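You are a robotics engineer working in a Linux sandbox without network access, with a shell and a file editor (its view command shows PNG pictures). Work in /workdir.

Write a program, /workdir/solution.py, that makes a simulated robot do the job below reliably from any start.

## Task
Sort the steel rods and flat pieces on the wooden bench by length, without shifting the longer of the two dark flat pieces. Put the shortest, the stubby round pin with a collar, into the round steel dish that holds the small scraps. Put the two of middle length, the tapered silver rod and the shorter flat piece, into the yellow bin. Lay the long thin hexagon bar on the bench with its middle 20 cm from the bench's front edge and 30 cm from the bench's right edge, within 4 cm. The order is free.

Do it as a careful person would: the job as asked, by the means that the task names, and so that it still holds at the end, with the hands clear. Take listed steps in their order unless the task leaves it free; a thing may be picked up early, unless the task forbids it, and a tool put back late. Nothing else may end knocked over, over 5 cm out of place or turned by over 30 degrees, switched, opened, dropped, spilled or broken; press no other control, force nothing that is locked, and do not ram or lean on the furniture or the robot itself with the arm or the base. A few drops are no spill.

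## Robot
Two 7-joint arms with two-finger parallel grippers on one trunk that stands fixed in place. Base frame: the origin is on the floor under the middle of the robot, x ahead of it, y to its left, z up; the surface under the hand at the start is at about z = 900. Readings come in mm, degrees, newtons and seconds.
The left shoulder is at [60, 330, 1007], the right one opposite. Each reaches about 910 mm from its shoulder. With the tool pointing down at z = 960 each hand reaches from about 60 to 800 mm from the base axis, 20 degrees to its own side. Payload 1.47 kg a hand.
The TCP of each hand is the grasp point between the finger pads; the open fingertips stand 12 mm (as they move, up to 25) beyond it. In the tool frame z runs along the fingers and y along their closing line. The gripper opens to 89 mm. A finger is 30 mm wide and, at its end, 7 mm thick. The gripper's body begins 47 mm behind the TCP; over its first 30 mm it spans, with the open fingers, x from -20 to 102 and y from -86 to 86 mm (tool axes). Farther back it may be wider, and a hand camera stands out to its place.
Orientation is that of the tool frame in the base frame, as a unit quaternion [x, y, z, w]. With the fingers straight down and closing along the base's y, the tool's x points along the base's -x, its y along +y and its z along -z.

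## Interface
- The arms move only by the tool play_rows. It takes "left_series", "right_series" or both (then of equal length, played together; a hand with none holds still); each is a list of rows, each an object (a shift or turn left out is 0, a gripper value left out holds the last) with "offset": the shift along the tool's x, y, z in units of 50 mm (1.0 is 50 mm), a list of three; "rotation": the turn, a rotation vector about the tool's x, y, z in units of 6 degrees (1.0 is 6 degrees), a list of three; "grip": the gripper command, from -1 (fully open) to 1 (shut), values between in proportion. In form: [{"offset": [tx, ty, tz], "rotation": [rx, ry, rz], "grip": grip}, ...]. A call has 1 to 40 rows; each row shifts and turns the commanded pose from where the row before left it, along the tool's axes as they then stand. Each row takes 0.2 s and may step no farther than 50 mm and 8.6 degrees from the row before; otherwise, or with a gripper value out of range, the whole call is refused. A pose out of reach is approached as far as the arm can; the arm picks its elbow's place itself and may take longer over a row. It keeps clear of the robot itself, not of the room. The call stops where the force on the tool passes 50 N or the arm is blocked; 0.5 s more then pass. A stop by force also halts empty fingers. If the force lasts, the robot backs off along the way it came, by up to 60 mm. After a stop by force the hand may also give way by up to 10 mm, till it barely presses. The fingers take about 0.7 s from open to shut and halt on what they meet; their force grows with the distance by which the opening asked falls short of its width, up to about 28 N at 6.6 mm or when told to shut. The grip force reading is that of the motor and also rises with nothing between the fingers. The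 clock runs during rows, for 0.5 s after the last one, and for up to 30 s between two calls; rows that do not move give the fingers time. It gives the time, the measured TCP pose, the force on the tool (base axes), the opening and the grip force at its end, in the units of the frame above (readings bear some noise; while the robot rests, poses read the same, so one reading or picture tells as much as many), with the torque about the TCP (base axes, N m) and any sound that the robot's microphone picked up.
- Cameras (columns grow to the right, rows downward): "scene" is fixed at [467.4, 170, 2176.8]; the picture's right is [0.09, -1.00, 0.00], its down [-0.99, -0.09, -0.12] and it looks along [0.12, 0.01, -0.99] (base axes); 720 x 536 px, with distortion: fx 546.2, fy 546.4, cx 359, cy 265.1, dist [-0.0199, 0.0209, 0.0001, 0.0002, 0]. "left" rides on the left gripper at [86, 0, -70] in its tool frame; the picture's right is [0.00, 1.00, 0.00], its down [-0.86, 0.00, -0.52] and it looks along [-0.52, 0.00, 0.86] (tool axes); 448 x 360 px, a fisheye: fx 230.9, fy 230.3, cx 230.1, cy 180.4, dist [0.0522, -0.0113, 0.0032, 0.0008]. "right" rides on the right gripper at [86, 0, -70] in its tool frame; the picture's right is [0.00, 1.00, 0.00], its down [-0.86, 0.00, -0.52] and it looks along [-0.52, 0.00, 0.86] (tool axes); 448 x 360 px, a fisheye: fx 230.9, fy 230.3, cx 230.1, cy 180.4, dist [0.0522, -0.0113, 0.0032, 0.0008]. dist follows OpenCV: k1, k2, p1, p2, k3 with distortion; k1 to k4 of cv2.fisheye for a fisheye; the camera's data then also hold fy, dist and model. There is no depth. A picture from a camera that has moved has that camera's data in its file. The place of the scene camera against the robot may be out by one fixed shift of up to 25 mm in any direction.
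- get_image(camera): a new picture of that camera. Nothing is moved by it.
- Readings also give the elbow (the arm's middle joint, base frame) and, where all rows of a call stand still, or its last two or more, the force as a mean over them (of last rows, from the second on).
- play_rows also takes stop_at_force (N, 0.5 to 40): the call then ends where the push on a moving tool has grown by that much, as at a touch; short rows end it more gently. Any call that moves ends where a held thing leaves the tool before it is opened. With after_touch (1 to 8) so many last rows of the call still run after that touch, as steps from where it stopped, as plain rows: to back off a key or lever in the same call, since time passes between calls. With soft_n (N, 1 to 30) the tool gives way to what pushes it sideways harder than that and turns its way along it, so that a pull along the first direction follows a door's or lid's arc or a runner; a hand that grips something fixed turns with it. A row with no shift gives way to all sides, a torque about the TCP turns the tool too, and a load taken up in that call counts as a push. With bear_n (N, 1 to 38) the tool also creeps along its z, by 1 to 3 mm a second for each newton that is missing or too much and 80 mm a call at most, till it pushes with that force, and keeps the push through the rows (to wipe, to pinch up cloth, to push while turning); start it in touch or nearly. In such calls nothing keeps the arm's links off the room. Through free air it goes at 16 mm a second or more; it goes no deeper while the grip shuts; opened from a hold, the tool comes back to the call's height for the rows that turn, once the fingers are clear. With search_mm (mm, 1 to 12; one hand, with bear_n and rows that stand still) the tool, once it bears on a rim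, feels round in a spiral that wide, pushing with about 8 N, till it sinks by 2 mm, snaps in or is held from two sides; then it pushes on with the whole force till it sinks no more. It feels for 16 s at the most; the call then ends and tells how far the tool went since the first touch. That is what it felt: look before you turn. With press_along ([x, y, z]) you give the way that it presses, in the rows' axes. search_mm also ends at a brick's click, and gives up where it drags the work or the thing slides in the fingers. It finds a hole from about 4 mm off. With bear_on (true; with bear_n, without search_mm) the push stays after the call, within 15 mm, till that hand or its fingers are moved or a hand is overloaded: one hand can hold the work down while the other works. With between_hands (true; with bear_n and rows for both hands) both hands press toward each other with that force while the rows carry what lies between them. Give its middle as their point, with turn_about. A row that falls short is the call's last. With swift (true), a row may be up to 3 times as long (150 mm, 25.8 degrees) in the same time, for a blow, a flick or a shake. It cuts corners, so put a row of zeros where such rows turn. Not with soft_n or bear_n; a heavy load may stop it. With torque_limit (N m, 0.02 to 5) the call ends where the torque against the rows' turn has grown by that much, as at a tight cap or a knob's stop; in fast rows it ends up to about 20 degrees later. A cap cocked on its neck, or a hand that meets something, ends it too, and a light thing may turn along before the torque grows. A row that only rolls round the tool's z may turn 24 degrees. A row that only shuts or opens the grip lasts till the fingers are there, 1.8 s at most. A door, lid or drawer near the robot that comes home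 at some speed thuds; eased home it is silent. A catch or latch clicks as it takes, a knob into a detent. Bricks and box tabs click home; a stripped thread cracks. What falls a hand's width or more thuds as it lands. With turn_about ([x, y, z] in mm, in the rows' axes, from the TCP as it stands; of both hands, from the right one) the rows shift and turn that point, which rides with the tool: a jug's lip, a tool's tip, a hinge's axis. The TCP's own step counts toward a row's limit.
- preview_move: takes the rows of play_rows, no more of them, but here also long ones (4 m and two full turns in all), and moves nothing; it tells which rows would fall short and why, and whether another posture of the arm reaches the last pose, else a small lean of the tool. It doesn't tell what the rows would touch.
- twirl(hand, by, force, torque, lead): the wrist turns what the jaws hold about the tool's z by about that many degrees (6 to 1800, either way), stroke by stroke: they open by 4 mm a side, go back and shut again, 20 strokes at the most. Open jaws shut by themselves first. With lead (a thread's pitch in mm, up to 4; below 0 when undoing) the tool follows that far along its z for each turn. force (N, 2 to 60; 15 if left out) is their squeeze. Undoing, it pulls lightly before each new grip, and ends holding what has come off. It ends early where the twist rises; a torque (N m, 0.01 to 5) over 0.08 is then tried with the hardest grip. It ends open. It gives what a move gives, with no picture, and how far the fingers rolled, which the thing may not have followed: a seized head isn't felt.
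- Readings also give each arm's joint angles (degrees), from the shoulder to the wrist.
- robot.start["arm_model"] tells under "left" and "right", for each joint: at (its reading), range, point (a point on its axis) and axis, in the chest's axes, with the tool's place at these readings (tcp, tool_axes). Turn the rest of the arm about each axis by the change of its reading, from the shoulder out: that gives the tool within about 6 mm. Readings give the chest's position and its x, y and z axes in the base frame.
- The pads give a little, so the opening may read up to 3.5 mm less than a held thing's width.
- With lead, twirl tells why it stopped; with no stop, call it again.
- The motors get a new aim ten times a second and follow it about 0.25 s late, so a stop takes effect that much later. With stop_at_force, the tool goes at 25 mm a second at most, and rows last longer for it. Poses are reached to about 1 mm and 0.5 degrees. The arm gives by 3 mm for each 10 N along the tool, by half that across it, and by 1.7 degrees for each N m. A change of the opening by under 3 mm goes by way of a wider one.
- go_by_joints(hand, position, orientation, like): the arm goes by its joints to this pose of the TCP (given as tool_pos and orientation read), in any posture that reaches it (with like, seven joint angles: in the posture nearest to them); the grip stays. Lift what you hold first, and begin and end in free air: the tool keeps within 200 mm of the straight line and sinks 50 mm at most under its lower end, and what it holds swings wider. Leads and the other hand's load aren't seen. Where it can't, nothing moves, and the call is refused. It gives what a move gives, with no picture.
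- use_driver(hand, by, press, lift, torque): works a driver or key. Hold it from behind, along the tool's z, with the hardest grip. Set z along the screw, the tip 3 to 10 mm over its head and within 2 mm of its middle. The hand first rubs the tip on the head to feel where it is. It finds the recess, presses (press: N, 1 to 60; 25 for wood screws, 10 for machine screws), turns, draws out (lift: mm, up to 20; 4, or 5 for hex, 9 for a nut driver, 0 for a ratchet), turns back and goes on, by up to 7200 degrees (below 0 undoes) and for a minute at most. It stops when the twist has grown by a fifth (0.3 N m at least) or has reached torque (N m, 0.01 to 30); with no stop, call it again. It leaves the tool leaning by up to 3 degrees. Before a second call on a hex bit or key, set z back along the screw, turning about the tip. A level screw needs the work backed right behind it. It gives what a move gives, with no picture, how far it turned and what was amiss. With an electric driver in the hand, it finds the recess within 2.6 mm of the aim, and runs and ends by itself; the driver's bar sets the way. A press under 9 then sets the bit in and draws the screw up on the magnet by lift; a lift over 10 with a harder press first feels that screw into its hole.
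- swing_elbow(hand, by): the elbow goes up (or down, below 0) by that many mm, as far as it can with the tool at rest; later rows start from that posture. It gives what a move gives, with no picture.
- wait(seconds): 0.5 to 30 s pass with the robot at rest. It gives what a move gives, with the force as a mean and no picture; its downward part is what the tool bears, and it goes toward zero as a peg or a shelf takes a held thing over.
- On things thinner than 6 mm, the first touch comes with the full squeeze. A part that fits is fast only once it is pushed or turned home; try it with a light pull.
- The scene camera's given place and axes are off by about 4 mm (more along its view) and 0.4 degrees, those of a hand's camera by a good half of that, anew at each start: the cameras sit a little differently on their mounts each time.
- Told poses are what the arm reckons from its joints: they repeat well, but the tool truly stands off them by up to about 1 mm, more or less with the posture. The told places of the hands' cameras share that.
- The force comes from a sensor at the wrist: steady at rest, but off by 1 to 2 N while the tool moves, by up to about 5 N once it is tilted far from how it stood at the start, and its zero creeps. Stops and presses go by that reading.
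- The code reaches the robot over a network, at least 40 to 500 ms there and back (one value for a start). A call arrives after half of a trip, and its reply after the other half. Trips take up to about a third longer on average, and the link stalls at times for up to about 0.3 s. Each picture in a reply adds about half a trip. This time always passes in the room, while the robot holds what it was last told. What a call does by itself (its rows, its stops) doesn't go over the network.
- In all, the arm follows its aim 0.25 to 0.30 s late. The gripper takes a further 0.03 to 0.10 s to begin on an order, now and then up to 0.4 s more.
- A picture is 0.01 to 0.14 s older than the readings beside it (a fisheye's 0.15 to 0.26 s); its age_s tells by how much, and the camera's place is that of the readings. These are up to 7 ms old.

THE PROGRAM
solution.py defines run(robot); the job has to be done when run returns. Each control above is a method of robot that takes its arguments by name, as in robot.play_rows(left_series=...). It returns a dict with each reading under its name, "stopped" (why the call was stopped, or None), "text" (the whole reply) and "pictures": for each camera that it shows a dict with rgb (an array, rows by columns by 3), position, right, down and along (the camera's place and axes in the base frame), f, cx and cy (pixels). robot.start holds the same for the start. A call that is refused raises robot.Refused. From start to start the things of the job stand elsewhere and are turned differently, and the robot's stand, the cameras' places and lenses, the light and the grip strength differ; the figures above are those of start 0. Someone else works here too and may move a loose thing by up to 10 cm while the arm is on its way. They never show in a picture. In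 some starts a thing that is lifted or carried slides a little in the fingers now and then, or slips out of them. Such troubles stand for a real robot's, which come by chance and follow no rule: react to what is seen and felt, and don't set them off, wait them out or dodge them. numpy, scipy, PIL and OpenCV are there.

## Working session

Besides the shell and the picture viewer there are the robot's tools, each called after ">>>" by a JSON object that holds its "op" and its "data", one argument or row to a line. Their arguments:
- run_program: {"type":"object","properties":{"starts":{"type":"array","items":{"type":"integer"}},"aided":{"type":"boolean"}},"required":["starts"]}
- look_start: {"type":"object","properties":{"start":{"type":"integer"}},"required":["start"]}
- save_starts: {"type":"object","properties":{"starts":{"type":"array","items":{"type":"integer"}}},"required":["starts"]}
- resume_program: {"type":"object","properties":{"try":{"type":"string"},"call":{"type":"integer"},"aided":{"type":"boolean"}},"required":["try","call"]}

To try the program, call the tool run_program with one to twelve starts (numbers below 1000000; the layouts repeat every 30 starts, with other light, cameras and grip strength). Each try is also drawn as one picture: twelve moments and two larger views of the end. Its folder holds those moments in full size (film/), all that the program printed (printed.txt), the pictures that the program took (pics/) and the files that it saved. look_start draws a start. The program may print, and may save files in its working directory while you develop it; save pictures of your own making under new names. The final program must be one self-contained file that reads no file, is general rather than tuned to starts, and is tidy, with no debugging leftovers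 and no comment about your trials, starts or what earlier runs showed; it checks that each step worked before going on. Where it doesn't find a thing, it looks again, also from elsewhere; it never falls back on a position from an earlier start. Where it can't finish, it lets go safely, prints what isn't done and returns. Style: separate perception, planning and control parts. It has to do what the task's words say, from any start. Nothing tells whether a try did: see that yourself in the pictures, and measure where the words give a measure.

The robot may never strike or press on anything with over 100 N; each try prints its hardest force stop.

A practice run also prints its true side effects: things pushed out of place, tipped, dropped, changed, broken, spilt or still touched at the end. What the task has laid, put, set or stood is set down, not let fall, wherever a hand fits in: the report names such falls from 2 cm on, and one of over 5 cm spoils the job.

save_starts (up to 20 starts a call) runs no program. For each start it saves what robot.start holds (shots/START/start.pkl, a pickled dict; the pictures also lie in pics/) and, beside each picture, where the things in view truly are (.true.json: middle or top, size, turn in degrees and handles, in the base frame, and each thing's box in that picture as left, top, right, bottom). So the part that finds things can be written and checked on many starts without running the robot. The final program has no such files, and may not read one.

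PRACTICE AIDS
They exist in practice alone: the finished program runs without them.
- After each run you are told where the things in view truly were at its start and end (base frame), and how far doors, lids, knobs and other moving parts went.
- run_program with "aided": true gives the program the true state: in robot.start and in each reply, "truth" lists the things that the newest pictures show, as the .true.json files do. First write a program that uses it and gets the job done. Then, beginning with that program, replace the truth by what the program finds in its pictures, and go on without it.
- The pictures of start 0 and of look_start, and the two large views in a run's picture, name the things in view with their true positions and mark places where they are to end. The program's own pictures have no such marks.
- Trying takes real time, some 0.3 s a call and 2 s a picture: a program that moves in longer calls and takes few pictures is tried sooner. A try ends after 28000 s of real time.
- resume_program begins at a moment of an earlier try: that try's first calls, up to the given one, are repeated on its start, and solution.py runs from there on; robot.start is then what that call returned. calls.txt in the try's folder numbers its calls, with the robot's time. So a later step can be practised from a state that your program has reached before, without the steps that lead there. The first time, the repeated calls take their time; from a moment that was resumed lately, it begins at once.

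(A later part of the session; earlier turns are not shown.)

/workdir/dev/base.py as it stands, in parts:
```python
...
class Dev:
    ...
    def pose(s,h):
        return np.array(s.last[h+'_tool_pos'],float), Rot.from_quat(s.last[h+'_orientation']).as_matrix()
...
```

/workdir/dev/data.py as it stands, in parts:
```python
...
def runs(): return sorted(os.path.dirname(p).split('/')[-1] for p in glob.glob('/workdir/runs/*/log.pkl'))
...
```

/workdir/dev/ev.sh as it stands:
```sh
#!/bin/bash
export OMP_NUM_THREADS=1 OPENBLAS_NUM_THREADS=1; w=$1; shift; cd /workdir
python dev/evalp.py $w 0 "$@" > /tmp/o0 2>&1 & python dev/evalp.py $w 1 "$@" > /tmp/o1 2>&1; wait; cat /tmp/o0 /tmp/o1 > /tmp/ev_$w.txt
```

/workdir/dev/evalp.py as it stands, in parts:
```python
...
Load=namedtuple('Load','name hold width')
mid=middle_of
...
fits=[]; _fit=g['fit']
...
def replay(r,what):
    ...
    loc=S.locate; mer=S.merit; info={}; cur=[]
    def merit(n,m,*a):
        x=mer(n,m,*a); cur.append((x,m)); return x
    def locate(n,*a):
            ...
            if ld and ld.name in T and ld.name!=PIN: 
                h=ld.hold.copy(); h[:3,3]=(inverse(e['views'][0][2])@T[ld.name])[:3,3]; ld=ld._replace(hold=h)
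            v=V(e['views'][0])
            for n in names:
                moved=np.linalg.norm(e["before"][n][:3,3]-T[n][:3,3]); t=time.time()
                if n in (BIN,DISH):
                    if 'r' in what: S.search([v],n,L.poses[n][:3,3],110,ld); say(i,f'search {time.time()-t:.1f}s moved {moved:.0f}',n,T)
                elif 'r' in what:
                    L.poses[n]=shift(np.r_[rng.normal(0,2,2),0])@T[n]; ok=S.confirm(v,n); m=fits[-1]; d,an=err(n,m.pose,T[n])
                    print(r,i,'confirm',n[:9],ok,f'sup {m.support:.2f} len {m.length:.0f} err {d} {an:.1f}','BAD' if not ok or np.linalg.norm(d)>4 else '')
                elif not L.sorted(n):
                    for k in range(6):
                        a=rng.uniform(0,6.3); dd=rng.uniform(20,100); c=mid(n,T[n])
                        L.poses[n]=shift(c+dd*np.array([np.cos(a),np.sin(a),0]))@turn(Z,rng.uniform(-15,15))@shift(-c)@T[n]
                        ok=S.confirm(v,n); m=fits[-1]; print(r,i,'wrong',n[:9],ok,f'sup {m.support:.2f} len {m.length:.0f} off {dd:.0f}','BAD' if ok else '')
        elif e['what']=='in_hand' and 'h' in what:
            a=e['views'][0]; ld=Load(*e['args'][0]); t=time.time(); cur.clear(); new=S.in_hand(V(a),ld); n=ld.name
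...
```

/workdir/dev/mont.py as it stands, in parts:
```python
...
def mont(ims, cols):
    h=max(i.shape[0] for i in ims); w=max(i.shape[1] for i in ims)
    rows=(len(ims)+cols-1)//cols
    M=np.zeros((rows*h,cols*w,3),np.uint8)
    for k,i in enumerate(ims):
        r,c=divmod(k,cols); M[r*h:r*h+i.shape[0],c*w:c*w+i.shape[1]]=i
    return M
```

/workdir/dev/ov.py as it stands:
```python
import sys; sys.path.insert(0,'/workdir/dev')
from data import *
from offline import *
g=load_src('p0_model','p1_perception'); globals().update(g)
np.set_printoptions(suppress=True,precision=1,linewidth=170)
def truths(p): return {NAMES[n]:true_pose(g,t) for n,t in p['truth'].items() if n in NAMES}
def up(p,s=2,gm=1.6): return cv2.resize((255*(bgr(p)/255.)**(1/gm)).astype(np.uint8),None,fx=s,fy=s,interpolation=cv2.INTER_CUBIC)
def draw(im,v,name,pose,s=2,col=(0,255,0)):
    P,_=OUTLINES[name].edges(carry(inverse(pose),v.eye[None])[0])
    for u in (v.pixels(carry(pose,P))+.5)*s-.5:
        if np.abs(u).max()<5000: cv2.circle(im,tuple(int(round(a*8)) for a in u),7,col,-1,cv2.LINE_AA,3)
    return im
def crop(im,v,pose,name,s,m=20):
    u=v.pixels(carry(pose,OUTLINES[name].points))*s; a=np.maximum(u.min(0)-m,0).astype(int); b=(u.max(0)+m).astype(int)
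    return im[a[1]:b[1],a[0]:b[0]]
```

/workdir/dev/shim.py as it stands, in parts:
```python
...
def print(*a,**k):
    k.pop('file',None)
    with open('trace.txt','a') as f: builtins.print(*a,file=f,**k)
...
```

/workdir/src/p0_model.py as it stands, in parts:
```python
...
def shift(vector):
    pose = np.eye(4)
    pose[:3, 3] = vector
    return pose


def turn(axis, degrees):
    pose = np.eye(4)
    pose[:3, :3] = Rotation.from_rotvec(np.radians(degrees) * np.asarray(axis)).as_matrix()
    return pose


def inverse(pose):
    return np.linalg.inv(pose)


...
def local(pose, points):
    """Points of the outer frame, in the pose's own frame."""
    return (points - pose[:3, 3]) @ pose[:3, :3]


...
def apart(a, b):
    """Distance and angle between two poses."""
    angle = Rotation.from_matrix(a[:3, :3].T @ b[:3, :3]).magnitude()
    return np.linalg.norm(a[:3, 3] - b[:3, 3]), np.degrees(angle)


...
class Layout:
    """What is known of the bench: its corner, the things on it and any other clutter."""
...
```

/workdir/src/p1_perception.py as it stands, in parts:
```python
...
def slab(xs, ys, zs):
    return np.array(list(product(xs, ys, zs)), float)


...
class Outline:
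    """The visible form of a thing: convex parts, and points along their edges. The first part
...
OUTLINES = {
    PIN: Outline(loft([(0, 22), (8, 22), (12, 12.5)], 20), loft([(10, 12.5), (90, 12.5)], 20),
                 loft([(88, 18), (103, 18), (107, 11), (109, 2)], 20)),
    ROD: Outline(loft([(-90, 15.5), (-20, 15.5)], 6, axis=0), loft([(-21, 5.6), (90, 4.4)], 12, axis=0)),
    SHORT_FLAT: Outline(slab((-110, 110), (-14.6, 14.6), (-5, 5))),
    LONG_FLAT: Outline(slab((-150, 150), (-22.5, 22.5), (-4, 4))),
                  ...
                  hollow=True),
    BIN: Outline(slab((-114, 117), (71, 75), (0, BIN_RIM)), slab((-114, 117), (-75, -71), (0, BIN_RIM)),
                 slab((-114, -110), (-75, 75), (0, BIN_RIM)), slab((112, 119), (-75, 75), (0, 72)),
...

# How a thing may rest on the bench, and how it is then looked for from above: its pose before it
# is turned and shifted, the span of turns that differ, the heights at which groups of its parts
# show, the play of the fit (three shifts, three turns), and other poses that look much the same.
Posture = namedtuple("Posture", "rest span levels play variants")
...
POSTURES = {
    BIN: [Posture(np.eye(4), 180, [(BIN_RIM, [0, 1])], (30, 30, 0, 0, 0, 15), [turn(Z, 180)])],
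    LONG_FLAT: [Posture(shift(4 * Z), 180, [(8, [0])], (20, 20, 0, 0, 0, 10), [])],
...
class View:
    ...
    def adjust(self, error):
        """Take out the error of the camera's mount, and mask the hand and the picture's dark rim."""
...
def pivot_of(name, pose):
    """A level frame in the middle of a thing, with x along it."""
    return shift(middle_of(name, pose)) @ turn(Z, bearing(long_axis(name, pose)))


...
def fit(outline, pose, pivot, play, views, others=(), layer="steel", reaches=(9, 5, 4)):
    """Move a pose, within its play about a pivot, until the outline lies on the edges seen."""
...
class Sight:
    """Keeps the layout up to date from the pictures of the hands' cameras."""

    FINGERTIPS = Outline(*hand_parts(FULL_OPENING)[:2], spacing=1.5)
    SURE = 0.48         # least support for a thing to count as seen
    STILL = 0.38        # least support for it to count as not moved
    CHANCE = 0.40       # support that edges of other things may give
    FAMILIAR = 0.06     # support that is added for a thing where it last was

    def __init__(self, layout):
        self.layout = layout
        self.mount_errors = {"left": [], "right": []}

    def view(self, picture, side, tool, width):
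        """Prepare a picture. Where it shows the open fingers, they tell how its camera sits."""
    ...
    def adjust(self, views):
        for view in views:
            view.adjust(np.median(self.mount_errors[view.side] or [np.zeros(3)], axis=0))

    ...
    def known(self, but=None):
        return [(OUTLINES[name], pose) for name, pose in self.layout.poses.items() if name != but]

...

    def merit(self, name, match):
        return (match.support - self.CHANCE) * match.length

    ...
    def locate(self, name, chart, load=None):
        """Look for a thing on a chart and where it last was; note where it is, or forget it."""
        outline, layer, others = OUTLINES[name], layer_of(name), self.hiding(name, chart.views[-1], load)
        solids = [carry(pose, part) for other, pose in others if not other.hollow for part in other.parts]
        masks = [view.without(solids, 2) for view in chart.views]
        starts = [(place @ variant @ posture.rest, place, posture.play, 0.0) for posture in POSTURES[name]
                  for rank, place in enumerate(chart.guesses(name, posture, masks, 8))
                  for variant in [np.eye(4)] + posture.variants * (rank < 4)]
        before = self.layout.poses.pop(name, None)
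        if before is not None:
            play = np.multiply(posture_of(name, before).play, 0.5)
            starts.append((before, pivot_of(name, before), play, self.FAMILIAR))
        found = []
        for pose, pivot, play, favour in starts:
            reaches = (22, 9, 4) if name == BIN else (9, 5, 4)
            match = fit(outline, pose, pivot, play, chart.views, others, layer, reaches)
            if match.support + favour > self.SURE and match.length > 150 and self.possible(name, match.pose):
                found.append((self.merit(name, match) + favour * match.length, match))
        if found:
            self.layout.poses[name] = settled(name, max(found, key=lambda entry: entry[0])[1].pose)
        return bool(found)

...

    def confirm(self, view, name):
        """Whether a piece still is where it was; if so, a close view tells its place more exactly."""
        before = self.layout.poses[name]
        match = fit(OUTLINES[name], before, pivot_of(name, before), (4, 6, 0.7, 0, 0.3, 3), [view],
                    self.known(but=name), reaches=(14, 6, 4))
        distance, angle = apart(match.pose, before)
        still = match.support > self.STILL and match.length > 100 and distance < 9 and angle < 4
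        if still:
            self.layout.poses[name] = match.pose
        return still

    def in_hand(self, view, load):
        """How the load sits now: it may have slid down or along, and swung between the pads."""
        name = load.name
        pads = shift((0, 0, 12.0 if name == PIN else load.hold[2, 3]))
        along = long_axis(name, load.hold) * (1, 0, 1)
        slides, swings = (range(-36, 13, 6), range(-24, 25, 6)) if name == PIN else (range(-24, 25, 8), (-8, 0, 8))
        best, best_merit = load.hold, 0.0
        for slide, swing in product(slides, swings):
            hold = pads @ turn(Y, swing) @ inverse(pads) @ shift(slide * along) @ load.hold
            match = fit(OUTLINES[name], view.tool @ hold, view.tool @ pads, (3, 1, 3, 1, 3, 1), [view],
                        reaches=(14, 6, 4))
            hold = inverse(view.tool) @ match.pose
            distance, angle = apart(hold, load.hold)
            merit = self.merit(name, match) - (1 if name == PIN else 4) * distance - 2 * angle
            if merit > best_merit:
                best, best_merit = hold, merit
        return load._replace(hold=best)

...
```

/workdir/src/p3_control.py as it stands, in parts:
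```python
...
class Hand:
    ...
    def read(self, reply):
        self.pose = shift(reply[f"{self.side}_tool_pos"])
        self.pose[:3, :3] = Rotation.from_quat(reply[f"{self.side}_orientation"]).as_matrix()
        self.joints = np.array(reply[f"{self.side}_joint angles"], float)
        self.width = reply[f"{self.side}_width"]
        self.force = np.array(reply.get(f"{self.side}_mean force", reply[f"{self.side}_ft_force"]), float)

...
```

View /workdir/v/fit.png

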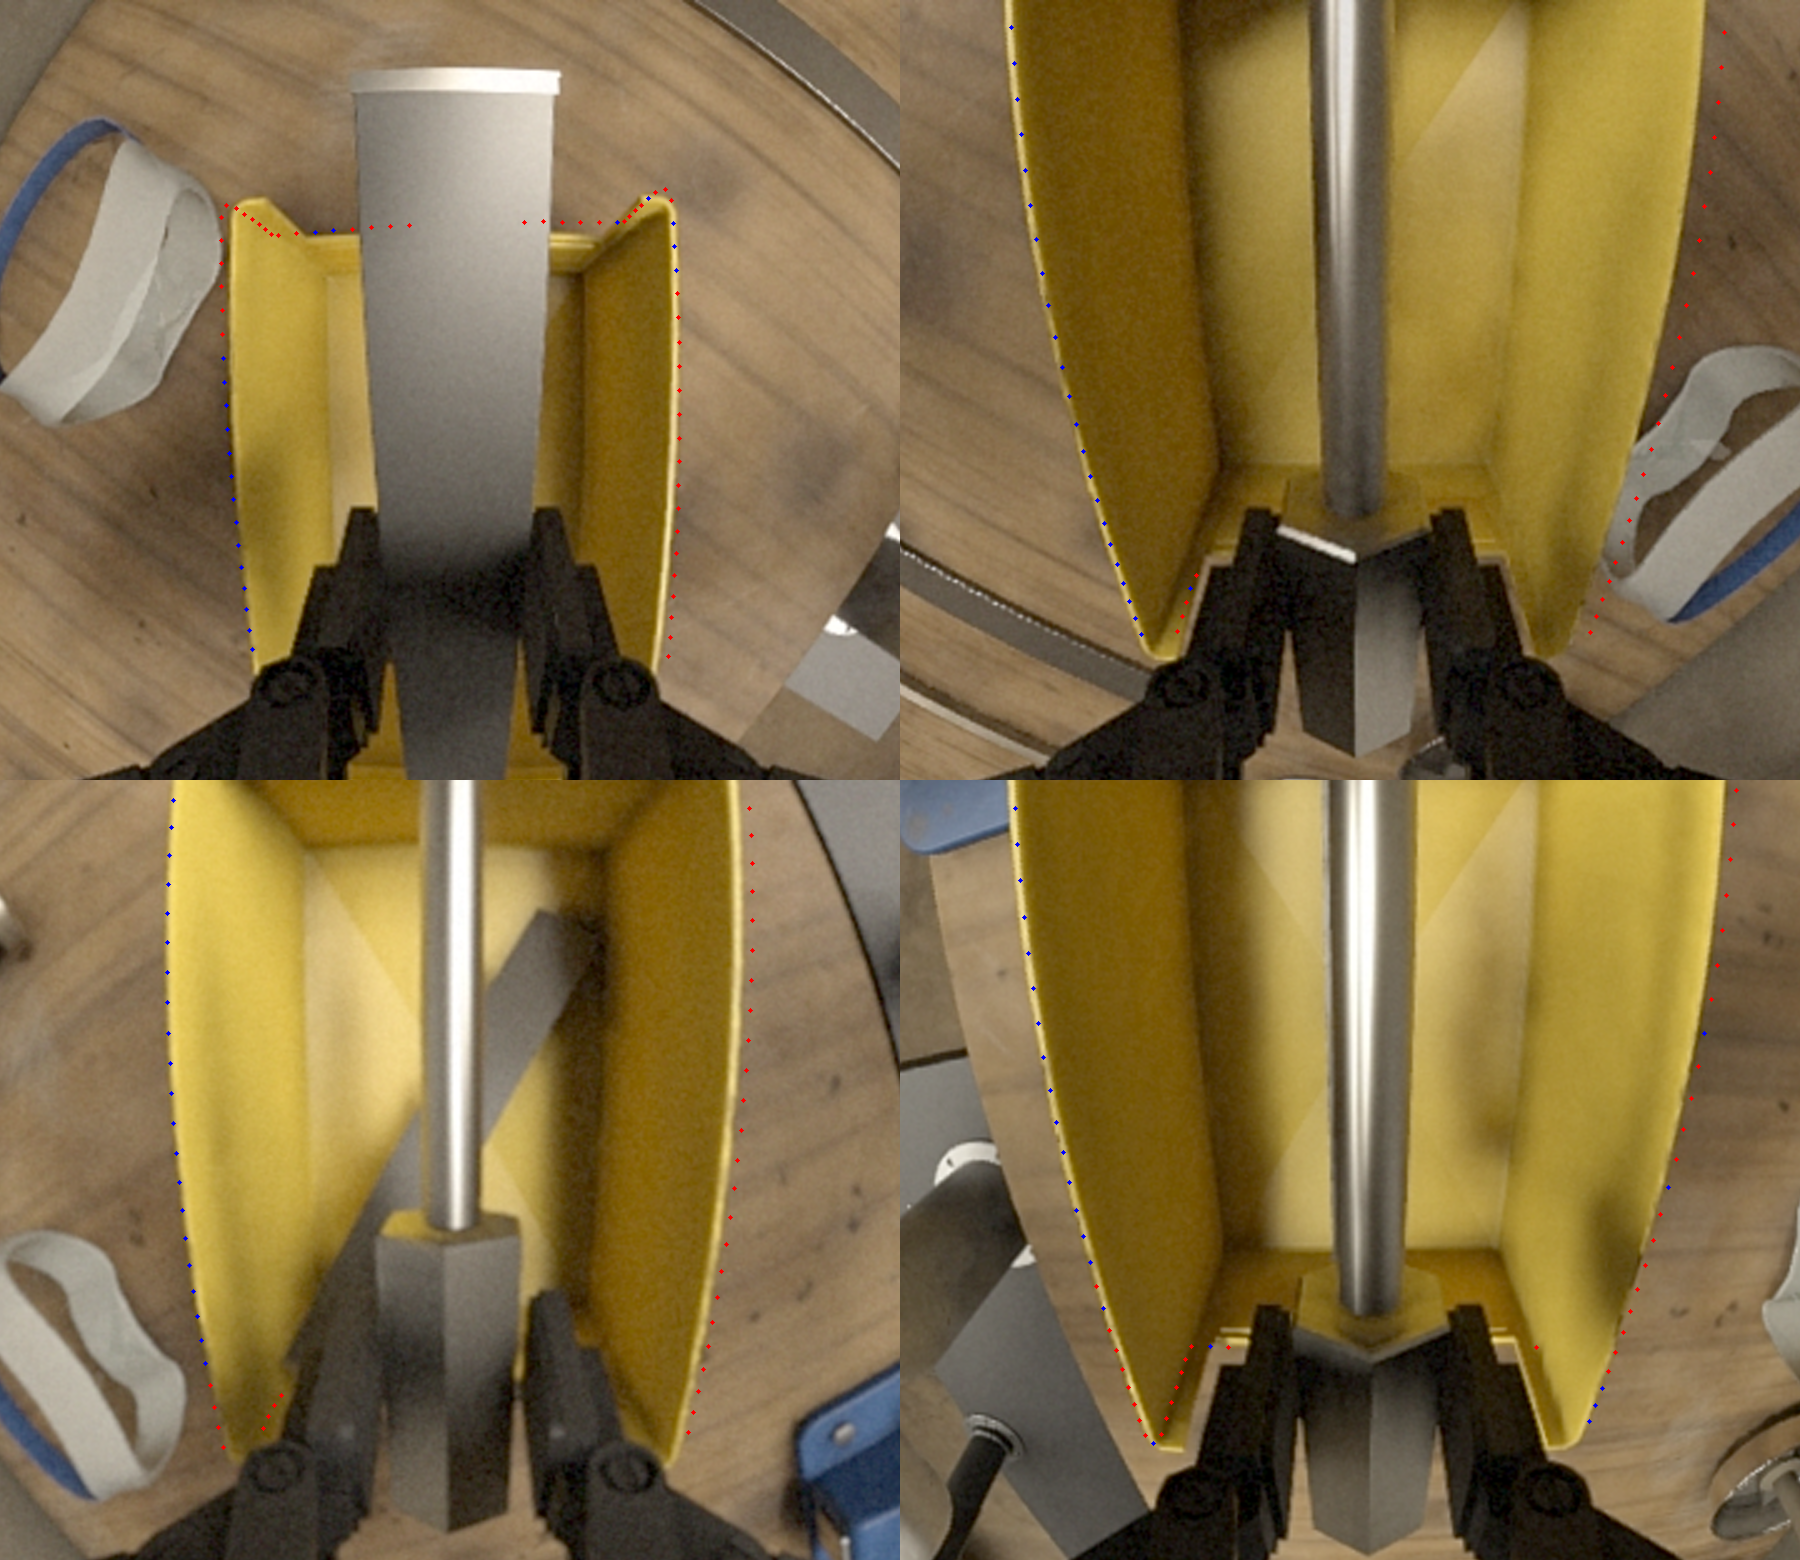

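```bash
cd /workdir; cat > dev/calbin.py <<'EOF'
import sys; sys.path.insert(0,'/workdir/dev')
from evalp import *
cases=[]
for r in runs():
    if r[:3] not in('006','007','008') or r=='007_start1': continue
    lg=log(r); L=Layout(); S=Sight(L); vs=[S.view(*a) for a in lg[1]['views']]; S.adjust(vs)
    for v,a in zip(vs[:2],lg[1]['views']):
        T=truths(a[0])
        if BIN in T: cases.append((v,T[BIN],[]))
    k=0
    for e in lg:
        if e['what']=='refresh' and BIN in e['args'][0] and k<2:
            a=e['views'][0]; v=S.view(*a); T=truths(a[0]); ld=Load(*e['args'][1]); k+=1
            cases.append((v,T[BIN],[(OUTLINES[ld.name],a[2]@ld.hold)]))
def make(p):
    w,h,xb,xf,post,xw,hw,xpost=p
    return Outline(*[slab((xb,xf),(s*(w-3),s*w),(0,h)) for s in (1,-1)],slab((xb,xb+4),(-w,w),(0,h)),slab((xb+1,xw),(1-w,w-1),(0.5,hw)),
                   *[slab((xf-3,xpost),(s*post,s*(w-1)),(1,h)) for s in (1,-1)],spacing=6.)
def score(p,show=False):
    o=make(p); ms=[fit(o,t,t,(2,2,1,0,0,1),[v],oth,'yellow',(6,4)) for v,t,oth in cases]
    if show:
        print(np.round([m.support for m in ms],2).tolist()); d=np.array([local(c[1],m.pose[:3,3]) for m,c in zip(ms,cases)]); print(d.mean(0),d.std(0))
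    return np.mean([m.support-0.004*np.sum(local(c[1],m.pose[:3,3])**2)/3 for m,c in zip(ms,cases)])
p=np.array([73.,125,-114,116,63,118,72,117]); best=score(p); print(len(cases),best)
for step in (2,1,1,.5):
    for k in range(len(p)):
        for s in (step,-step):
            while True:
                q=p.copy(); q[k]+=s; x=score(q)
                if x>best: p,best=q,x
                else: break
    print(step,p,best,flush=True)
score(p,True)
EOF
time python dev/calbin.py
```

```text
54 0.7643452919747667
2 [  73.  125. -112.  116.   61.  118.   68.  117.] 0.7747620993904515
1 [  73.  124. -113.  116.   62.  117.   69.  117.] 0.7802882499631182
1 [  73.  125. -113.  115.   62.  117.   69.  117.] 0.7810776317780113
0.5 [  73.   124.5 -113.   115.    62.5  117.    69.   117. ] 0.7824019406359563
[0.84, 0.78, 0.79, 0.91, 0.73, 0.73, 0.77, 0.9, 0.78, 0.83, 0.83, 0.8, 0.74, 0.83, 0.88, 0.9, 0.65, 0.83, 0.87, 0.66, 0.84, 0.83, 0.63, 0.84, 0.78, 0.89, 0.71, 0.63, 0.84, 0.85, 0.9, 0.76, 0.67, 0.67, 0.73, 0.75, 0.79, 0.85, 0.81, 0.76, 0.82, 0.83, 0.63, 0.79, 0.78, 0.84, 0.7, 0.75, 0.75, 0.87, 0.72, 0.8, 0.85, 0.89]
[-0.4 -0.3 -0. ] [1.4 1.6 0.7]
real	1m8.723s
user	1m5.316s
sys	0m0.681s
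```

```bash
cd /workdir; python - <<'EOF'
p='src/p1_perception.py'; s=open(p).read()
def rep(a,b):
    global s
    assert s.count(a)==1,(s.count(a),a); s=s.replace(a,b)
def span(a,b,new):
    global s
    i=s.index(a); j=s.index(b,i); s=s[:i]+new+s[j:]
span("    BIN: Outline(slab((-114","}\n\n# How a thing",'''    BIN: Outline(*(slab((-113, 115), (70 * side, 73 * side), (0, BIN_RIM)) for side in (1, -1)),
                 *(slab((112, 117), (62.5 * side, 72 * side), (1, BIN_RIM)) for side in (1, -1)),
                 slab((-113, -109), (-73, 73), (0, BIN_RIM)), slab((-112, 117), (-72, 72), (0.5, 69)), spacing=6.0),
''')
rep("(30, 30, 0, 0, 0, 15)","(30, 30, 1, 0, 0, 15)")
span("    def confirm(self","    def in_hand(",'''    def confirm(self, view, name):
        """Whether a piece still is where it was, and not farther along its own line; if so, a
        close view tells its place more exactly."""
        before = self.layout.poses[name]
        pivot = pivot_of(name, before)
        slides = [shift(slide * pivot[:3, 0]) for slide in (0, *range(-98, -13, 14), *range(14, 99, 14))]
        match, *rivals = (fit(OUTLINES[name], slide @ before, slide @ pivot, (4, 6, 0.7, 0, 0.3, 3), [view],
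                              self.known(but=name), reaches=(14, 6, 4)) for slide in slides)
        distance, angle = apart(match.pose, before)
        best_rival = max(self.merit(rival) for rival in rivals)
        if match.support < self.STILL or match.length < 150 or distance > 9 or angle > 4 \\
                or best_rival > self.merit(match) + self.FAMILIAR * match.length:
            return False
        self.layout.poses[name] = match.pose
        return True

''')
s=s.replace("self.merit(name, match)","self.merit(match)").replace("def merit(self, name, match)","def merit(self, match)")
open(p,'w').write(s)
p='dev/evalp.py'; s=open(p).read()
s=s.replace("def merit(n,m,*a):\n        x=mer(n,m,*a)","def merit(m):\n        x=mer(m)").replace("m=fits[-1]","m=fits[-15]")
open(p,'w').write(s)
EOF
dev/ev.sh r 006 007 008; grep -c . /tmp/ev_r.txt;  grep "yellow" /tmp/ev_r.txt | cut -c1-140 | head -70; grep BAD /tmp/ev_r.txt | grep -v "yellow\|007_start[15] .*collared\|008_start9 .*collared" | cut -c1-140; dev/ev.sh c 006 007 008; grep -c wrong /tmp/ev_c.txt; grep BAD /tmp/ev_c.txt
```

```text
257
006_start0 14 search 0.9s moved 0 yellow bi sup 0.81 len 493 merit 200 rival 139 err [-0.3 -1.2  0.1] 0.3 
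006_start0 20 search 0.7s moved 0 yellow bi sup 0.91 len 550 merit 278 rival 254 err [-0.8  0.4 -1.1] 0.3 
007_start2 14 search 0.8s moved 0 yellow bi sup 0.77 len 763 merit 280 rival 248 err [-1.3 -0.4 -1.3] 0.6 
007_start2 21 search 0.6s moved 0 yellow bi sup 0.90 len 555 merit 275 rival 279 err [-1.3  7.9 -0.9] 0.8 BAD
007_start4 17 search 0.6s moved 0 yellow bi sup 0.88 len 719 merit 343 rival 309 err [-0.3  0.8 -0.6] 0.1 
007_start4 24 search 0.7s moved 0 yellow bi sup 0.90 len 567 merit 283 rival 248 err [ 0.4  0.3 -0.6] 0.1 
007_start6 19 search 0.7s moved 0 yellow bi sup 0.85 len 517 merit 230 rival 155 err [ 1.9 -0.5  0. ] 0.2 
007_start6 26 search 0.7s moved 0 yellow bi sup 0.83 len 554 merit 241 rival 213 err [ 2.3 -0.7  0.1] 0.2 
008_start10 15 search 1.0s moved 0 yellow bi sup 0.83 len 550 merit 234 rival 233 err [ 2.7 -3.  -0.5] 0.2 
008_start10 17 search 1.0s moved 0 yellow bi sup 0.85 len 538 merit 243 rival 243 err [ 3.1 -2.5 -0.3] 0.1 
008_start10 19 search 1.0s moved 0 yellow bi sup 0.85 len 549 merit 249 rival 231 err [ 3.5 -2.  -0.3] 0.1 
008_start12 15 search 1.0s moved 0 yellow bi sup 0.81 len 458 merit 190 rival 114 err [ 2.1 -0.7 -0. ] 0.5 
008_start12 22 search 0.7s moved 0 yellow bi sup 0.84 len 541 merit 236 rival 224 err [3.7 0.5 0.2] 0.4 
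008_start14 14 search 0.8s moved 0 yellow bi sup 0.80 len 510 merit 203 rival 143 err [ 4.4  1.  -0.1] 0.1 
008_start14 24 search 0.9s moved 0 yellow bi sup 0.84 len 556 merit 247 rival 232 err [-1.6 -0.2 -0.4] 0.3 
008_start9 15 search 1.0s moved 0 yellow bi sup 0.85 len 518 merit 232 rival 145 err [ 2.7 -0.1 -0.4] 0.1 
008_start9 22 search 1.0s moved 0 yellow bi sup 0.88 len 549 merit 262 rival 259 err [-2.9 -3.7 -0.6] 0.3 
007_start1 18 search 0.9s moved 0 yellow bi sup 0.80 len 506 merit 203 rival 143 err [-0.  -0.5 -0.2] 0.0 
007_start3 14 search 0.9s moved 0 yellow bi sup 0.85 len 513 merit 229 rival 158 err [ 1.8  0.4 -0.1] 0.3 
007_start3 32 search 0.6s moved 0 yellow bi sup 0.76 len 552 merit 198 rival 177 err [1.6 1.  0. ] 0.2 
008_start1 14 search 0.9s moved 0 yellow bi sup 0.78 len 512 merit 193 rival 137 err [-0.4 -0.8 -0.3] 0.0 
008_start1 21 search 0.7s moved 0 yellow bi sup 0.88 len 534 merit 257 rival 250 err [ 4.6 -3.2 -1.2] 0.3 
008_start11 14 search 0.8s moved 0 yellow bi sup 0.74 len 515 merit 174 rival 131 err [ 4.2 -0.3  1.7] 0.3 
008_start11 21 search 0.9s moved 0 yellow bi sup 0.80 len 552 merit 223 rival 213 err [2.3 2.7 2.8] 0.4 
008_start13 14 search 1.0s moved 0 yellow bi sup 0.82 len 505 merit 210 rival 132 err [-0.5 -0.4 -0.2] 0.1 
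008_start13 21 search 1.0s moved 0 yellow bi sup 0.86 len 605 merit 277 rival 229 err [-1.1 -7.7 -1.6] 0.1 BAD
008_start8 14 search 0.8s moved 0 yellow bi sup 0.78 len 525 merit 200 rival 121 err [ 1.6 -0.2  0.2] 0.1 
008_start8 21 search 0.7s moved 0 yellow bi sup 0.89 len 582 merit 287 rival 267 err [-0.9  2.8  0.6] 0.2 
006_start0 15 confirm shorter f False sup 0.00 len 0 err [-1.4 -2.5  0. ] 0.0 BAD
006_start0 21 confirm tapered r False sup 0.00 len 0 err [-4.7 -0.4  0. ] 0.0 BAD
007_start2 15 confirm shorter f False sup 0.00 len 0 err [-1.2  0.1  0. ] 0.0 BAD
007_start2 22 confirm tapered r False sup 0.00 len 0 err [-1.1 -0.6  0. ] 0.0 BAD
007_start4 10 confirm shorter f True sup 0.82 len 752 err [-2.4 -3.9  0.2] 0.2 BAD
007_start4 18 confirm shorter f False sup 0.00 len 0 err [-1.1 -0.6  0. ] 0.0 BAD
007_start4 25 confirm tapered r False sup 0.00 len 0 err [-1.3  0.7  0. ] 0.0 BAD
007_start6 10 confirm shorter f True sup 0.82 len 724 err [ 0.7 -4.7  0.6] 0.3 BAD
007_start6 20 confirm shorter f False sup 0.00 len 0 err [-2.5 -1.5  0. ] 0.0 BAD
007_start6 27 confirm tapered r False sup 0.00 len 0 err [-0.3  2.7  0. ] 0.0 BAD
008_start12 16 confirm shorter f False sup 0.00 len 0 err [-4.7 -0.4  0. ] 0.0 BAD
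008_start12 23 confirm tapered r False sup 0.00 len 0 err [0.8 2.1 0. ] 0.0 BAD
008_start14 15 confirm shorter f False sup 0.00 len 0 err [-1.2  0.1  0. ] 0.0 BAD
008_start14 17 confirm tapered r True sup 0.65 len 955 err [-3.  -3.6 -0. ] 0.3 BAD
008_start14 25 confirm tapered r False sup 0.00 len 0 err [-1.3  0.7  0. ] 0.0 BAD
008_start9 16 confirm shorter f False sup 0.00 len 0 err [-1.2  0.1  0. ] 0.0 BAD
008_start9 23 confirm tapered r False sup 0.00 len 0 err [-1.1 -0.6  0. ] 0.0 BAD
007_start1 19 confirm shorter f False sup 0.00 len 0 err [0.8 2.1 0. ] 0.0 BAD
007_start3 15 confirm shorter f False sup 0.00 len 0 err [-1.2  0.1  0. ] 0.0 BAD
007_start3 33 confirm tapered r False sup 0.00 len 0 err [-1.5 -1.8  0. ] 0.0 BAD
008_start1 15 confirm shorter f False sup 0.00 len 0 err [-1.2  0.1  0. ] 0.0 BAD
008_start1 22 confirm tapered r False sup 0.00 len 0 err [-1.1 -0.6  0. ] 0.0 BAD
008_start11 15 confirm shorter f False sup 0.00 len 0 err [-1.2  0.1  0. ] 0.0 BAD
008_start11 16 confirm tapered r False sup 0.43 len 640 err [-3.   2.1 -0.1] 3.6 BAD
008_start11 17 confirm tapered r False sup 0.42 len 847 err [-0.6  0.4  0.1] 2.7 BAD
008_start11 22 confirm tapered r False sup 0.00 len 0 err [-1.1 -0.6  0. ] 0.0 BAD
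008_start13 15 confirm shorter f False sup 0.00 len 0 err [-1.2  0.1  0. ] 0.0 BAD
008_start13 22 confirm tapered r False sup 0.00 len 0 err [-1.1 -0.6  0. ] 0.0 BAD
008_start8 15 confirm shorter f False sup 0.00 len 0 err [-1.2  0.1  0. ] 0.0 BAD
008_start8 22 confirm tapered r False sup 0.00 len 0 err [-1.1 -0.6  0. ] 0.0 BAD
930
006_start0 10 wrong shorter f True sup 0.60 len 762 off 38 BAD
006_start0 16 wrong tapered r True sup 0.40 len 446 off 95 BAD
007_start2 9 wrong shorter f True sup 0.53 len 793 off 47 BAD
007_start2 9 wrong shorter f True sup 0.54 len 846 off 38 BAD
007_start4 9 wrong shorter f True sup 0.53 len 779 off 47 BAD
007_start4 9 wrong shorter f True sup 0.57 len 784 off 38 BAD
007_start6 9 wrong shorter f True sup 0.61 len 771 off 38 BAD
008_start10 5 wrong shorter f True sup 0.58 len 766 off 38 BAD
008_start12 10 wrong shorter f True sup 0.62 len 663 off 32 BAD
008_start14 9 wrong shorter f True sup 0.61 len 762 off 38 BAD
007_start3 9 wrong shorter f True sup 0.60 len 772 off 38 BAD
008_start1 9 wrong shorter f True sup 0.56 len 765 off 47 BAD
008_start1 9 wrong shorter f True sup 0.58 len 796 off 38 BAD
008_start11 9 wrong shorter f True sup 0.57 len 760 off 47 BAD
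008_start11 9 wrong shorter f True sup 0.56 len 852 off 38 BAD
008_start11 10 wrong shorter f True sup 0.53 len 304 off 95 BAD
008_start11 16 wrong tapered r True sup 0.43 len 687 off 96 BAD
008_start13 9 wrong shorter f True sup 0.56 len 770 off 47 BAD
008_start13 9 wrong shorter f True sup 0.58 len 813 off 38 BAD
008_start8 9 wrong shorter f True sup 0.54 len 785 off 47 BAD
008_start8 9 wrong shorter f True sup 0.61 len 776 off 38 BAD
008_start8 10 wrong shorter f True sup 0.52 len 318 off 95 BAD
```

```bash
cd /workdir; python - <<'EOF'
p='src/p1_perception.py'; s=open(p).read()
a="slab((-113, -109), (-73, 73), (0, BIN_RIM)), slab((-112, 117), (-72, 72), (0.5, 69)), spacing=6.0),"
assert a in s
s=s.replace(a,"slab((-113, -110), (-73, 73), (0, BIN_RIM)), slab((113, 117), (-72, 72), (0, 69)),\n                 slab((-112, 115), (-72, 72), (0.5, 1.5)), spacing=6.0),")
open(p,'w').write(s)
EOF
cat > /tmp/a.py <<'EOF'
import sys; sys.path.insert(0,'/workdir/dev')
from evalp import *
ims=[]
for r,i,n,off in (('008_start11',16,ROD,0),('008_start11',17,ROD,0),('008_start13',9,SHORT_FLAT,38),('008_start13',9,SHORT_FLAT,-38)):
    lg=log(r); L=Layout(); S=Sight(L); vs=[S.view(*a) for a in lg[1]['views']]
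    e=lg[i]; a=e['views'][0]; v=S.view(*a); T=truths(a[0]); L.poses=dict(e['before']); L.poses[n]=shift(off*pivot_of(n,T[n])[:3,0])@T[n]
    print(S.confirm(v,n),[(round(m.support,2),round(m.length)) for m in fits[-15:]]); m=fits[-15]
    im=up(a[0],2)
    ev=m.evidence[:,np.abs(m.offsets)<1].max(1)
    for u,q in zip(m.seen[0][2],ev): cv2.circle(im,tuple(int(round(x)) for x in (u+.5)*2-.5),2,(255,0,0) if q>.5 else (0,0,255),-1)
    ims.append(im[:,230:690])
cv2.imwrite('v/fit.png',mont(ims,4))
EOF
python /tmp/a.py
```

```text
True [(np.float64(0.8), 639), (np.float64(0.21), 472), (np.float64(0.29), 504), (np.float64(0.31), 549), (np.float64(0.3), 567), (np.float64(0.48), 599), (np.float64(0.56), 637), (np.float64(0.66), 652), (np.float64(0.73), 636), (np.float64(0.56), 605), (np.float64(0.52), 587), (np.float64(0.49), 569), (np.float64(0.61), 515), (np.float64(0.54), 480), (np.float64(0.55), 381)]
True [(np.float64(0.72), 841), (np.float64(0.27), 457), (np.float64(0.29), 552), (np.float64(0.37), 642), (np.float64(0.37), 703), (np.float64(0.42), 771), (np.float64(0.46), 863), (np.float64(0.55), 838), (np.float64(0.61), 850), (np.float64(0.57), 839), (np.float64(0.47), 855), (np.float64(0.47), 845), (np.float64(0.48), 786), (np.float64(0.48), 706), (np.float64(0.53), 565)]
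False [(np.float64(0.76), 553), (np.float64(0.58), 485), (np.float64(0.61), 517), (np.float64(0.66), 548), (np.float64(0.75), 529), (np.float64(0.86), 575), (np.float64(0.86), 576), (np.float64(0.77), 563), (np.float64(0.75), 529), (np.float64(0.74), 516), (np.float64(0.73), 488), (np.float64(0.72), 459), (np.float64(0.72), 438), (np.float64(0.71), 403), (np.float64(0.71), 365)]
False [(np.float64(0.64), 535), (np.float64(0.42), 295), (np.float64(0.45), 317), (np.float64(0.44), 389), (np.float64(0.5), 415), (np.float64(0.56), 442), (np.float64(0.56), 469), (np.float64(0.59), 501), (np.float64(0.68), 566), (np.float64(0.81), 566), (np.float64(0.86), 576), (np.float64(0.75), 603), (np.float64(0.77), 552), (np.float64(0.76), 542), (np.float64(0.75), 518)]
```

View /workdir/v/fit.png

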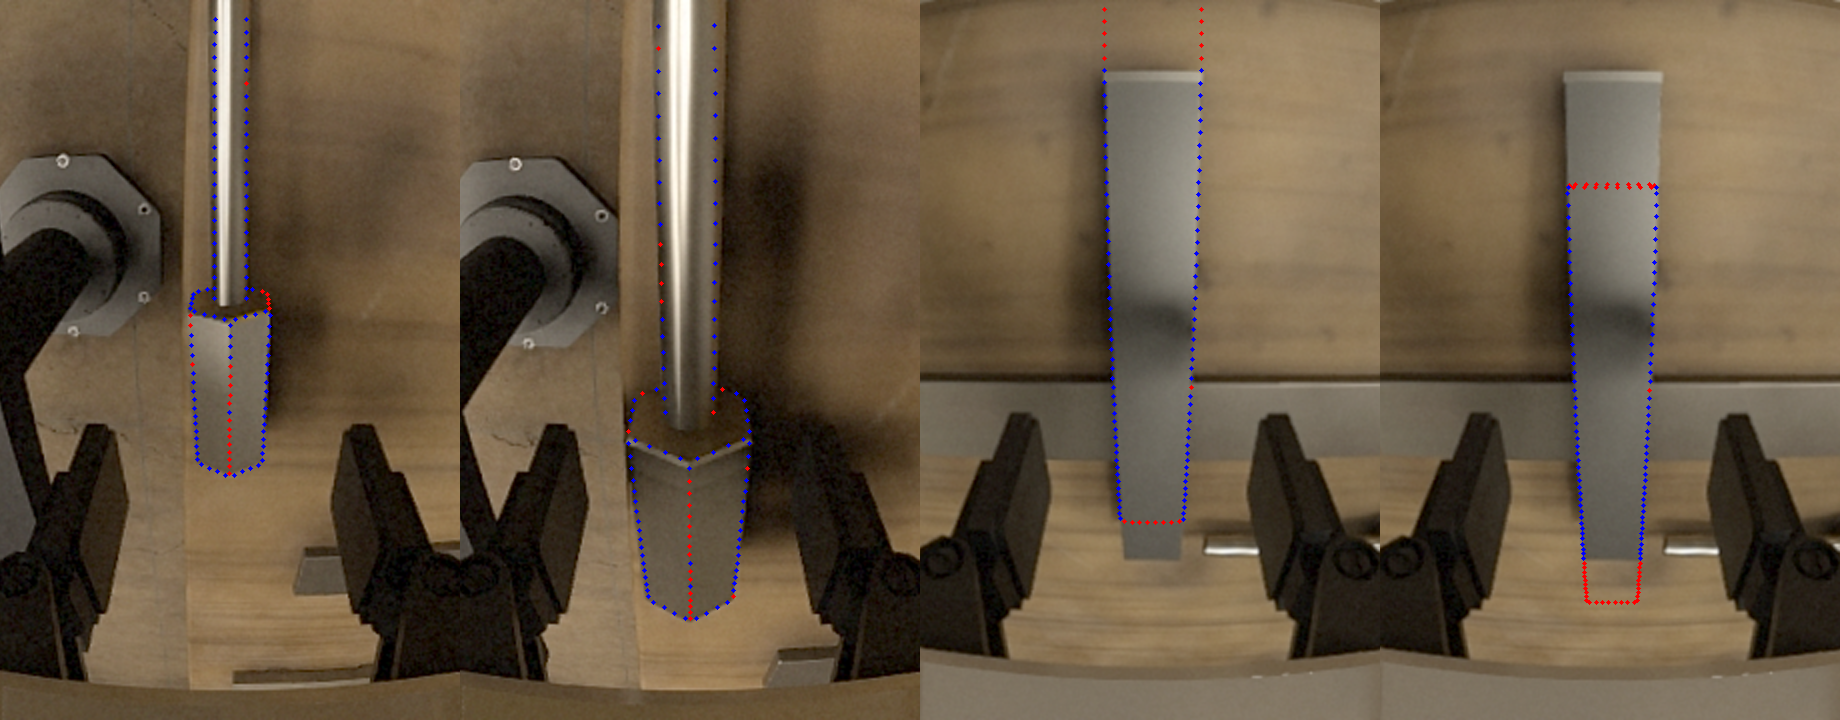

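```bash
cd /workdir; python - <<'EOF'
p='src/p1_perception.py'; s=open(p).read()
def span(a,b,new):
    global s
    i=s.index(a); j=s.index(b,i); s=s[:i]+new+s[j:]
span("    def confirm(self","    def in_hand(",'''    def confirm(self, view, name):
        """Whether a piece still is where it was rather than along or beside that place; if so,
        a close view tells its place more exactly."""
        before = self.layout.poses[name]
        pivot, found = pivot_of(name, before), []
        offsets = [x * X for x in range(-98, 99, 14)] + [y * Y for y in (-30, -20, -10, -4, 4, 10, 20, 30)]
        for offset in offsets:
            start = pivot @ shift(offset)
            match = fit(OUTLINES[name], start @ inverse(pivot) @ before, start, (4, 5, 0.7, 0, 0.3, 3), [view],
                        self.known(but=name), reaches=(12, 6, 4))
            distance, angle = apart(match.pose, before)
            familiar = distance < 9 and angle < 4
            found.append((self.merit(match) + familiar * self.FAMILIAR * match.length - distance / 2, familiar, match))
        _, familiar, match = max(found, key=lambda entry: entry[0])
        still = familiar and match.support > self.SURE and match.length > 150
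        if still:
            self.layout.poses[name] = match.pose
        return still

''')
s=s.replace("    STILL = 0.38        # least support for it to count as not moved\n","")
open(p,'w').write(s)
p='dev/evalp.py'; s=open(p).read()
s=s.replace("m=fits[-15]","m=([f for f in fits[-23:] if f.pose is L.poses[n]] or [max(fits[-23:],key=mer)])[0]")
open(p,'w').write(s)
EOF
dev/ev.sh r 006 007 008; grep -c . /tmp/ev_r.txt; grep BAD /tmp/ev_r.txt | grep -v "007_start[15] .*collared\|008_start9 .*collared" | cut -c1-140; for n in collared shorter tapered hexagon; do grep "confirm $n.*True" /tmp/ev_r.txt | sed 's/.*sup //' | cut -d' ' -f1 | sort | head -8 | xargs; done;  dev/ev.sh c 006 007 008; grep -c wrong /tmp/ev_c.txt; grep BAD /tmp/ev_c.txt
```

```text
257
007_start2 21 search 1.0s moved 0 yellow bi sup 0.90 len 555 merit 275 rival 279 err [-1.3  7.9 -0.9] 0.8 BAD
007_start2 24 confirm hexagon b False sup 0.48 len 1023 err [-42.3   0.2   0.2] 0.2 BAD
007_start4 10 confirm shorter f True sup 0.82 len 751 err [-2.3 -3.9  0.2] 0.2 BAD
007_start4 20 confirm tapered r True sup 0.73 len 839 err [-2.5 -5.2 -0.1] 0.1 BAD
007_start4 27 confirm hexagon b False sup 0.48 len 1023 err [-71.4   0.4  -0.2] 0.2 BAD
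007_start6 10 confirm shorter f True sup 0.82 len 724 err [ 0.7 -4.7  0.6] 0.3 BAD
008_start12 25 confirm hexagon b False sup 0.41 len 1004 err [-1.2 -0.  -0.5] 0.1 BAD
008_start14 17 confirm tapered r True sup 0.65 len 955 err [-3.  -3.6 -0. ] 0.3 BAD
008_start14 26 confirm hexagon b False sup 0.48 len 914 err [1.4 0.3 0. ] 0.1 BAD
008_start14 27 confirm hexagon b False sup 0.45 len 1018 err [55.   0.3 -0.3] 0.0 BAD
007_start3 34 confirm hexagon b False sup 0.47 len 912 err [-0.8 -0.3 -0. ] 0.3 BAD
008_start11 24 confirm hexagon b False sup 0.48 len 980 err [27.8  0.  -0.3] 0.3 BAD
008_start13 21 search 1.0s moved 0 yellow bi sup 0.86 len 605 merit 277 rival 229 err [-1.1 -7.7 -1.6] 0.1 BAD
008_start13 22 confirm tapered r True sup 0.75 len 517 err [-1.1 -8.5  0.1] 0.5 BAD
008_start13 24 confirm hexagon b False sup 0.49 len 971 err [-56.1  -0.3  -0.5] 0.2 BAD
008_start8 23 confirm hexagon b False sup 0.48 len 912 err [0.5 1.  0. ] 0.0 BAD
008_start8 24 confirm hexagon b False sup 0.44 len 1007 err [13.8  1.1 -0.1] 0.0 BAD
008_start8 26 confirm hexagon b False sup 0.47 len 915 err [-1.8  1.3  0. ] 0.5 BAD
008_start8 27 confirm hexagon b False sup 0.43 len 1008 err [-26.1   1.2  -0.1] 0.5 BAD
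008_start8 29 confirm hexagon b False sup 0.47 len 918 err [-1.8  1.7  0. ] 0.4 BAD
008_start8 30 confirm hexagon b False sup 0.43 len 1009 err [55.3  0.1 -0.2] 0.4 BAD
0.55 0.59 0.60 0.60 0.60 0.63 0.64 0.64
0.70 0.74 0.74 0.81 0.81 0.81 0.82 0.82
0.55 0.63 0.64 0.65 0.65 0.66 0.67 0.70
0.48 0.49 0.49 0.49 0.49 0.49 0.49 0.49
930
007_start2 9 wrong shorter f True sup 0.58 len 860 off 38 BAD
007_start2 10 wrong shorter f True sup 0.50 len 307 off 95 BAD
007_start6 9 wrong shorter f True sup 0.61 len 771 off 38 BAD
007_start6 10 wrong shorter f True sup 0.50 len 336 off 95 BAD
008_start10 5 wrong shorter f True sup 0.59 len 766 off 38 BAD
008_start10 6 wrong shorter f True sup 0.58 len 309 off 95 BAD
008_start14 9 wrong shorter f True sup 0.61 len 762 off 38 BAD
007_start3 9 wrong shorter f True sup 0.60 len 772 off 38 BAD
008_start1 9 wrong shorter f True sup 0.58 len 800 off 38 BAD
008_start1 10 wrong shorter f True sup 0.51 len 316 off 95 BAD
008_start11 9 wrong shorter f True sup 0.57 len 846 off 38 BAD
008_start11 10 wrong shorter f True sup 0.56 len 326 off 95 BAD
008_start13 9 wrong shorter f True sup 0.59 len 813 off 38 BAD
008_start13 10 wrong shorter f True sup 0.51 len 318 off 95 BAD
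008_start8 9 wrong shorter f True sup 0.55 len 786 off 47 BAD
008_start8 9 wrong shorter f True sup 0.61 len 776 off 38 BAD
008_start8 10 wrong shorter f True sup 0.55 len 337 off 95 BAD
```

```bash
cd /workdir; cat > /tmp/a.py <<'EOF'
import sys; sys.path.insert(0,'/workdir/dev')
from evalp import *
ims=[]
def show(a,m):
    im=up(a[0],2); ev=m.evidence[:,np.abs(m.offsets)<1].max(1)
    for u,q in zip(m.seen[0][2],ev): cv2.circle(im,tuple(int(round(x)) for x in (u+.5)*2-.5),2,(255,0,0) if q>.5 else (0,0,255),-1)
    ims.append(im[:,230:690])
for r,i,n in (('008_start8',23,HEX_BAR),('008_start14',27,HEX_BAR),('008_start13',9,SHORT_FLAT)):
    lg=log(r); L=Layout(); S=Sight(L); vs=[S.view(*a) for a in lg[1]['views']]
    e=lg[i]; a=e['views'][0]; v=S.view(*a); T=truths(a[0]); L.poses=dict(e['before'])
    if n==HEX_BAR: show(a,fit(OUTLINES[n],T[n],T[n],(1,2,1,0,0,1),[v])); continue
    rng=np.random.default_rng(0); k=0
    while k<2:
        an=rng.uniform(0,6.3); dd=rng.uniform(20,100); c=mid(n,T[n])
        L.poses[n]=shift(c+dd*np.array([np.cos(an),np.sin(an),0]))@turn(Z,rng.uniform(-15,15))@shift(-c)@T[n]
        if S.confirm(v,n): k+=1; show(a,[f for f in fits[-23:] if f.pose is L.poses[n]][0])
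cv2.imwrite('v/fit.png',mont(ims,4))
EOF
python /tmp/a.py
```

```text
(no output)
```

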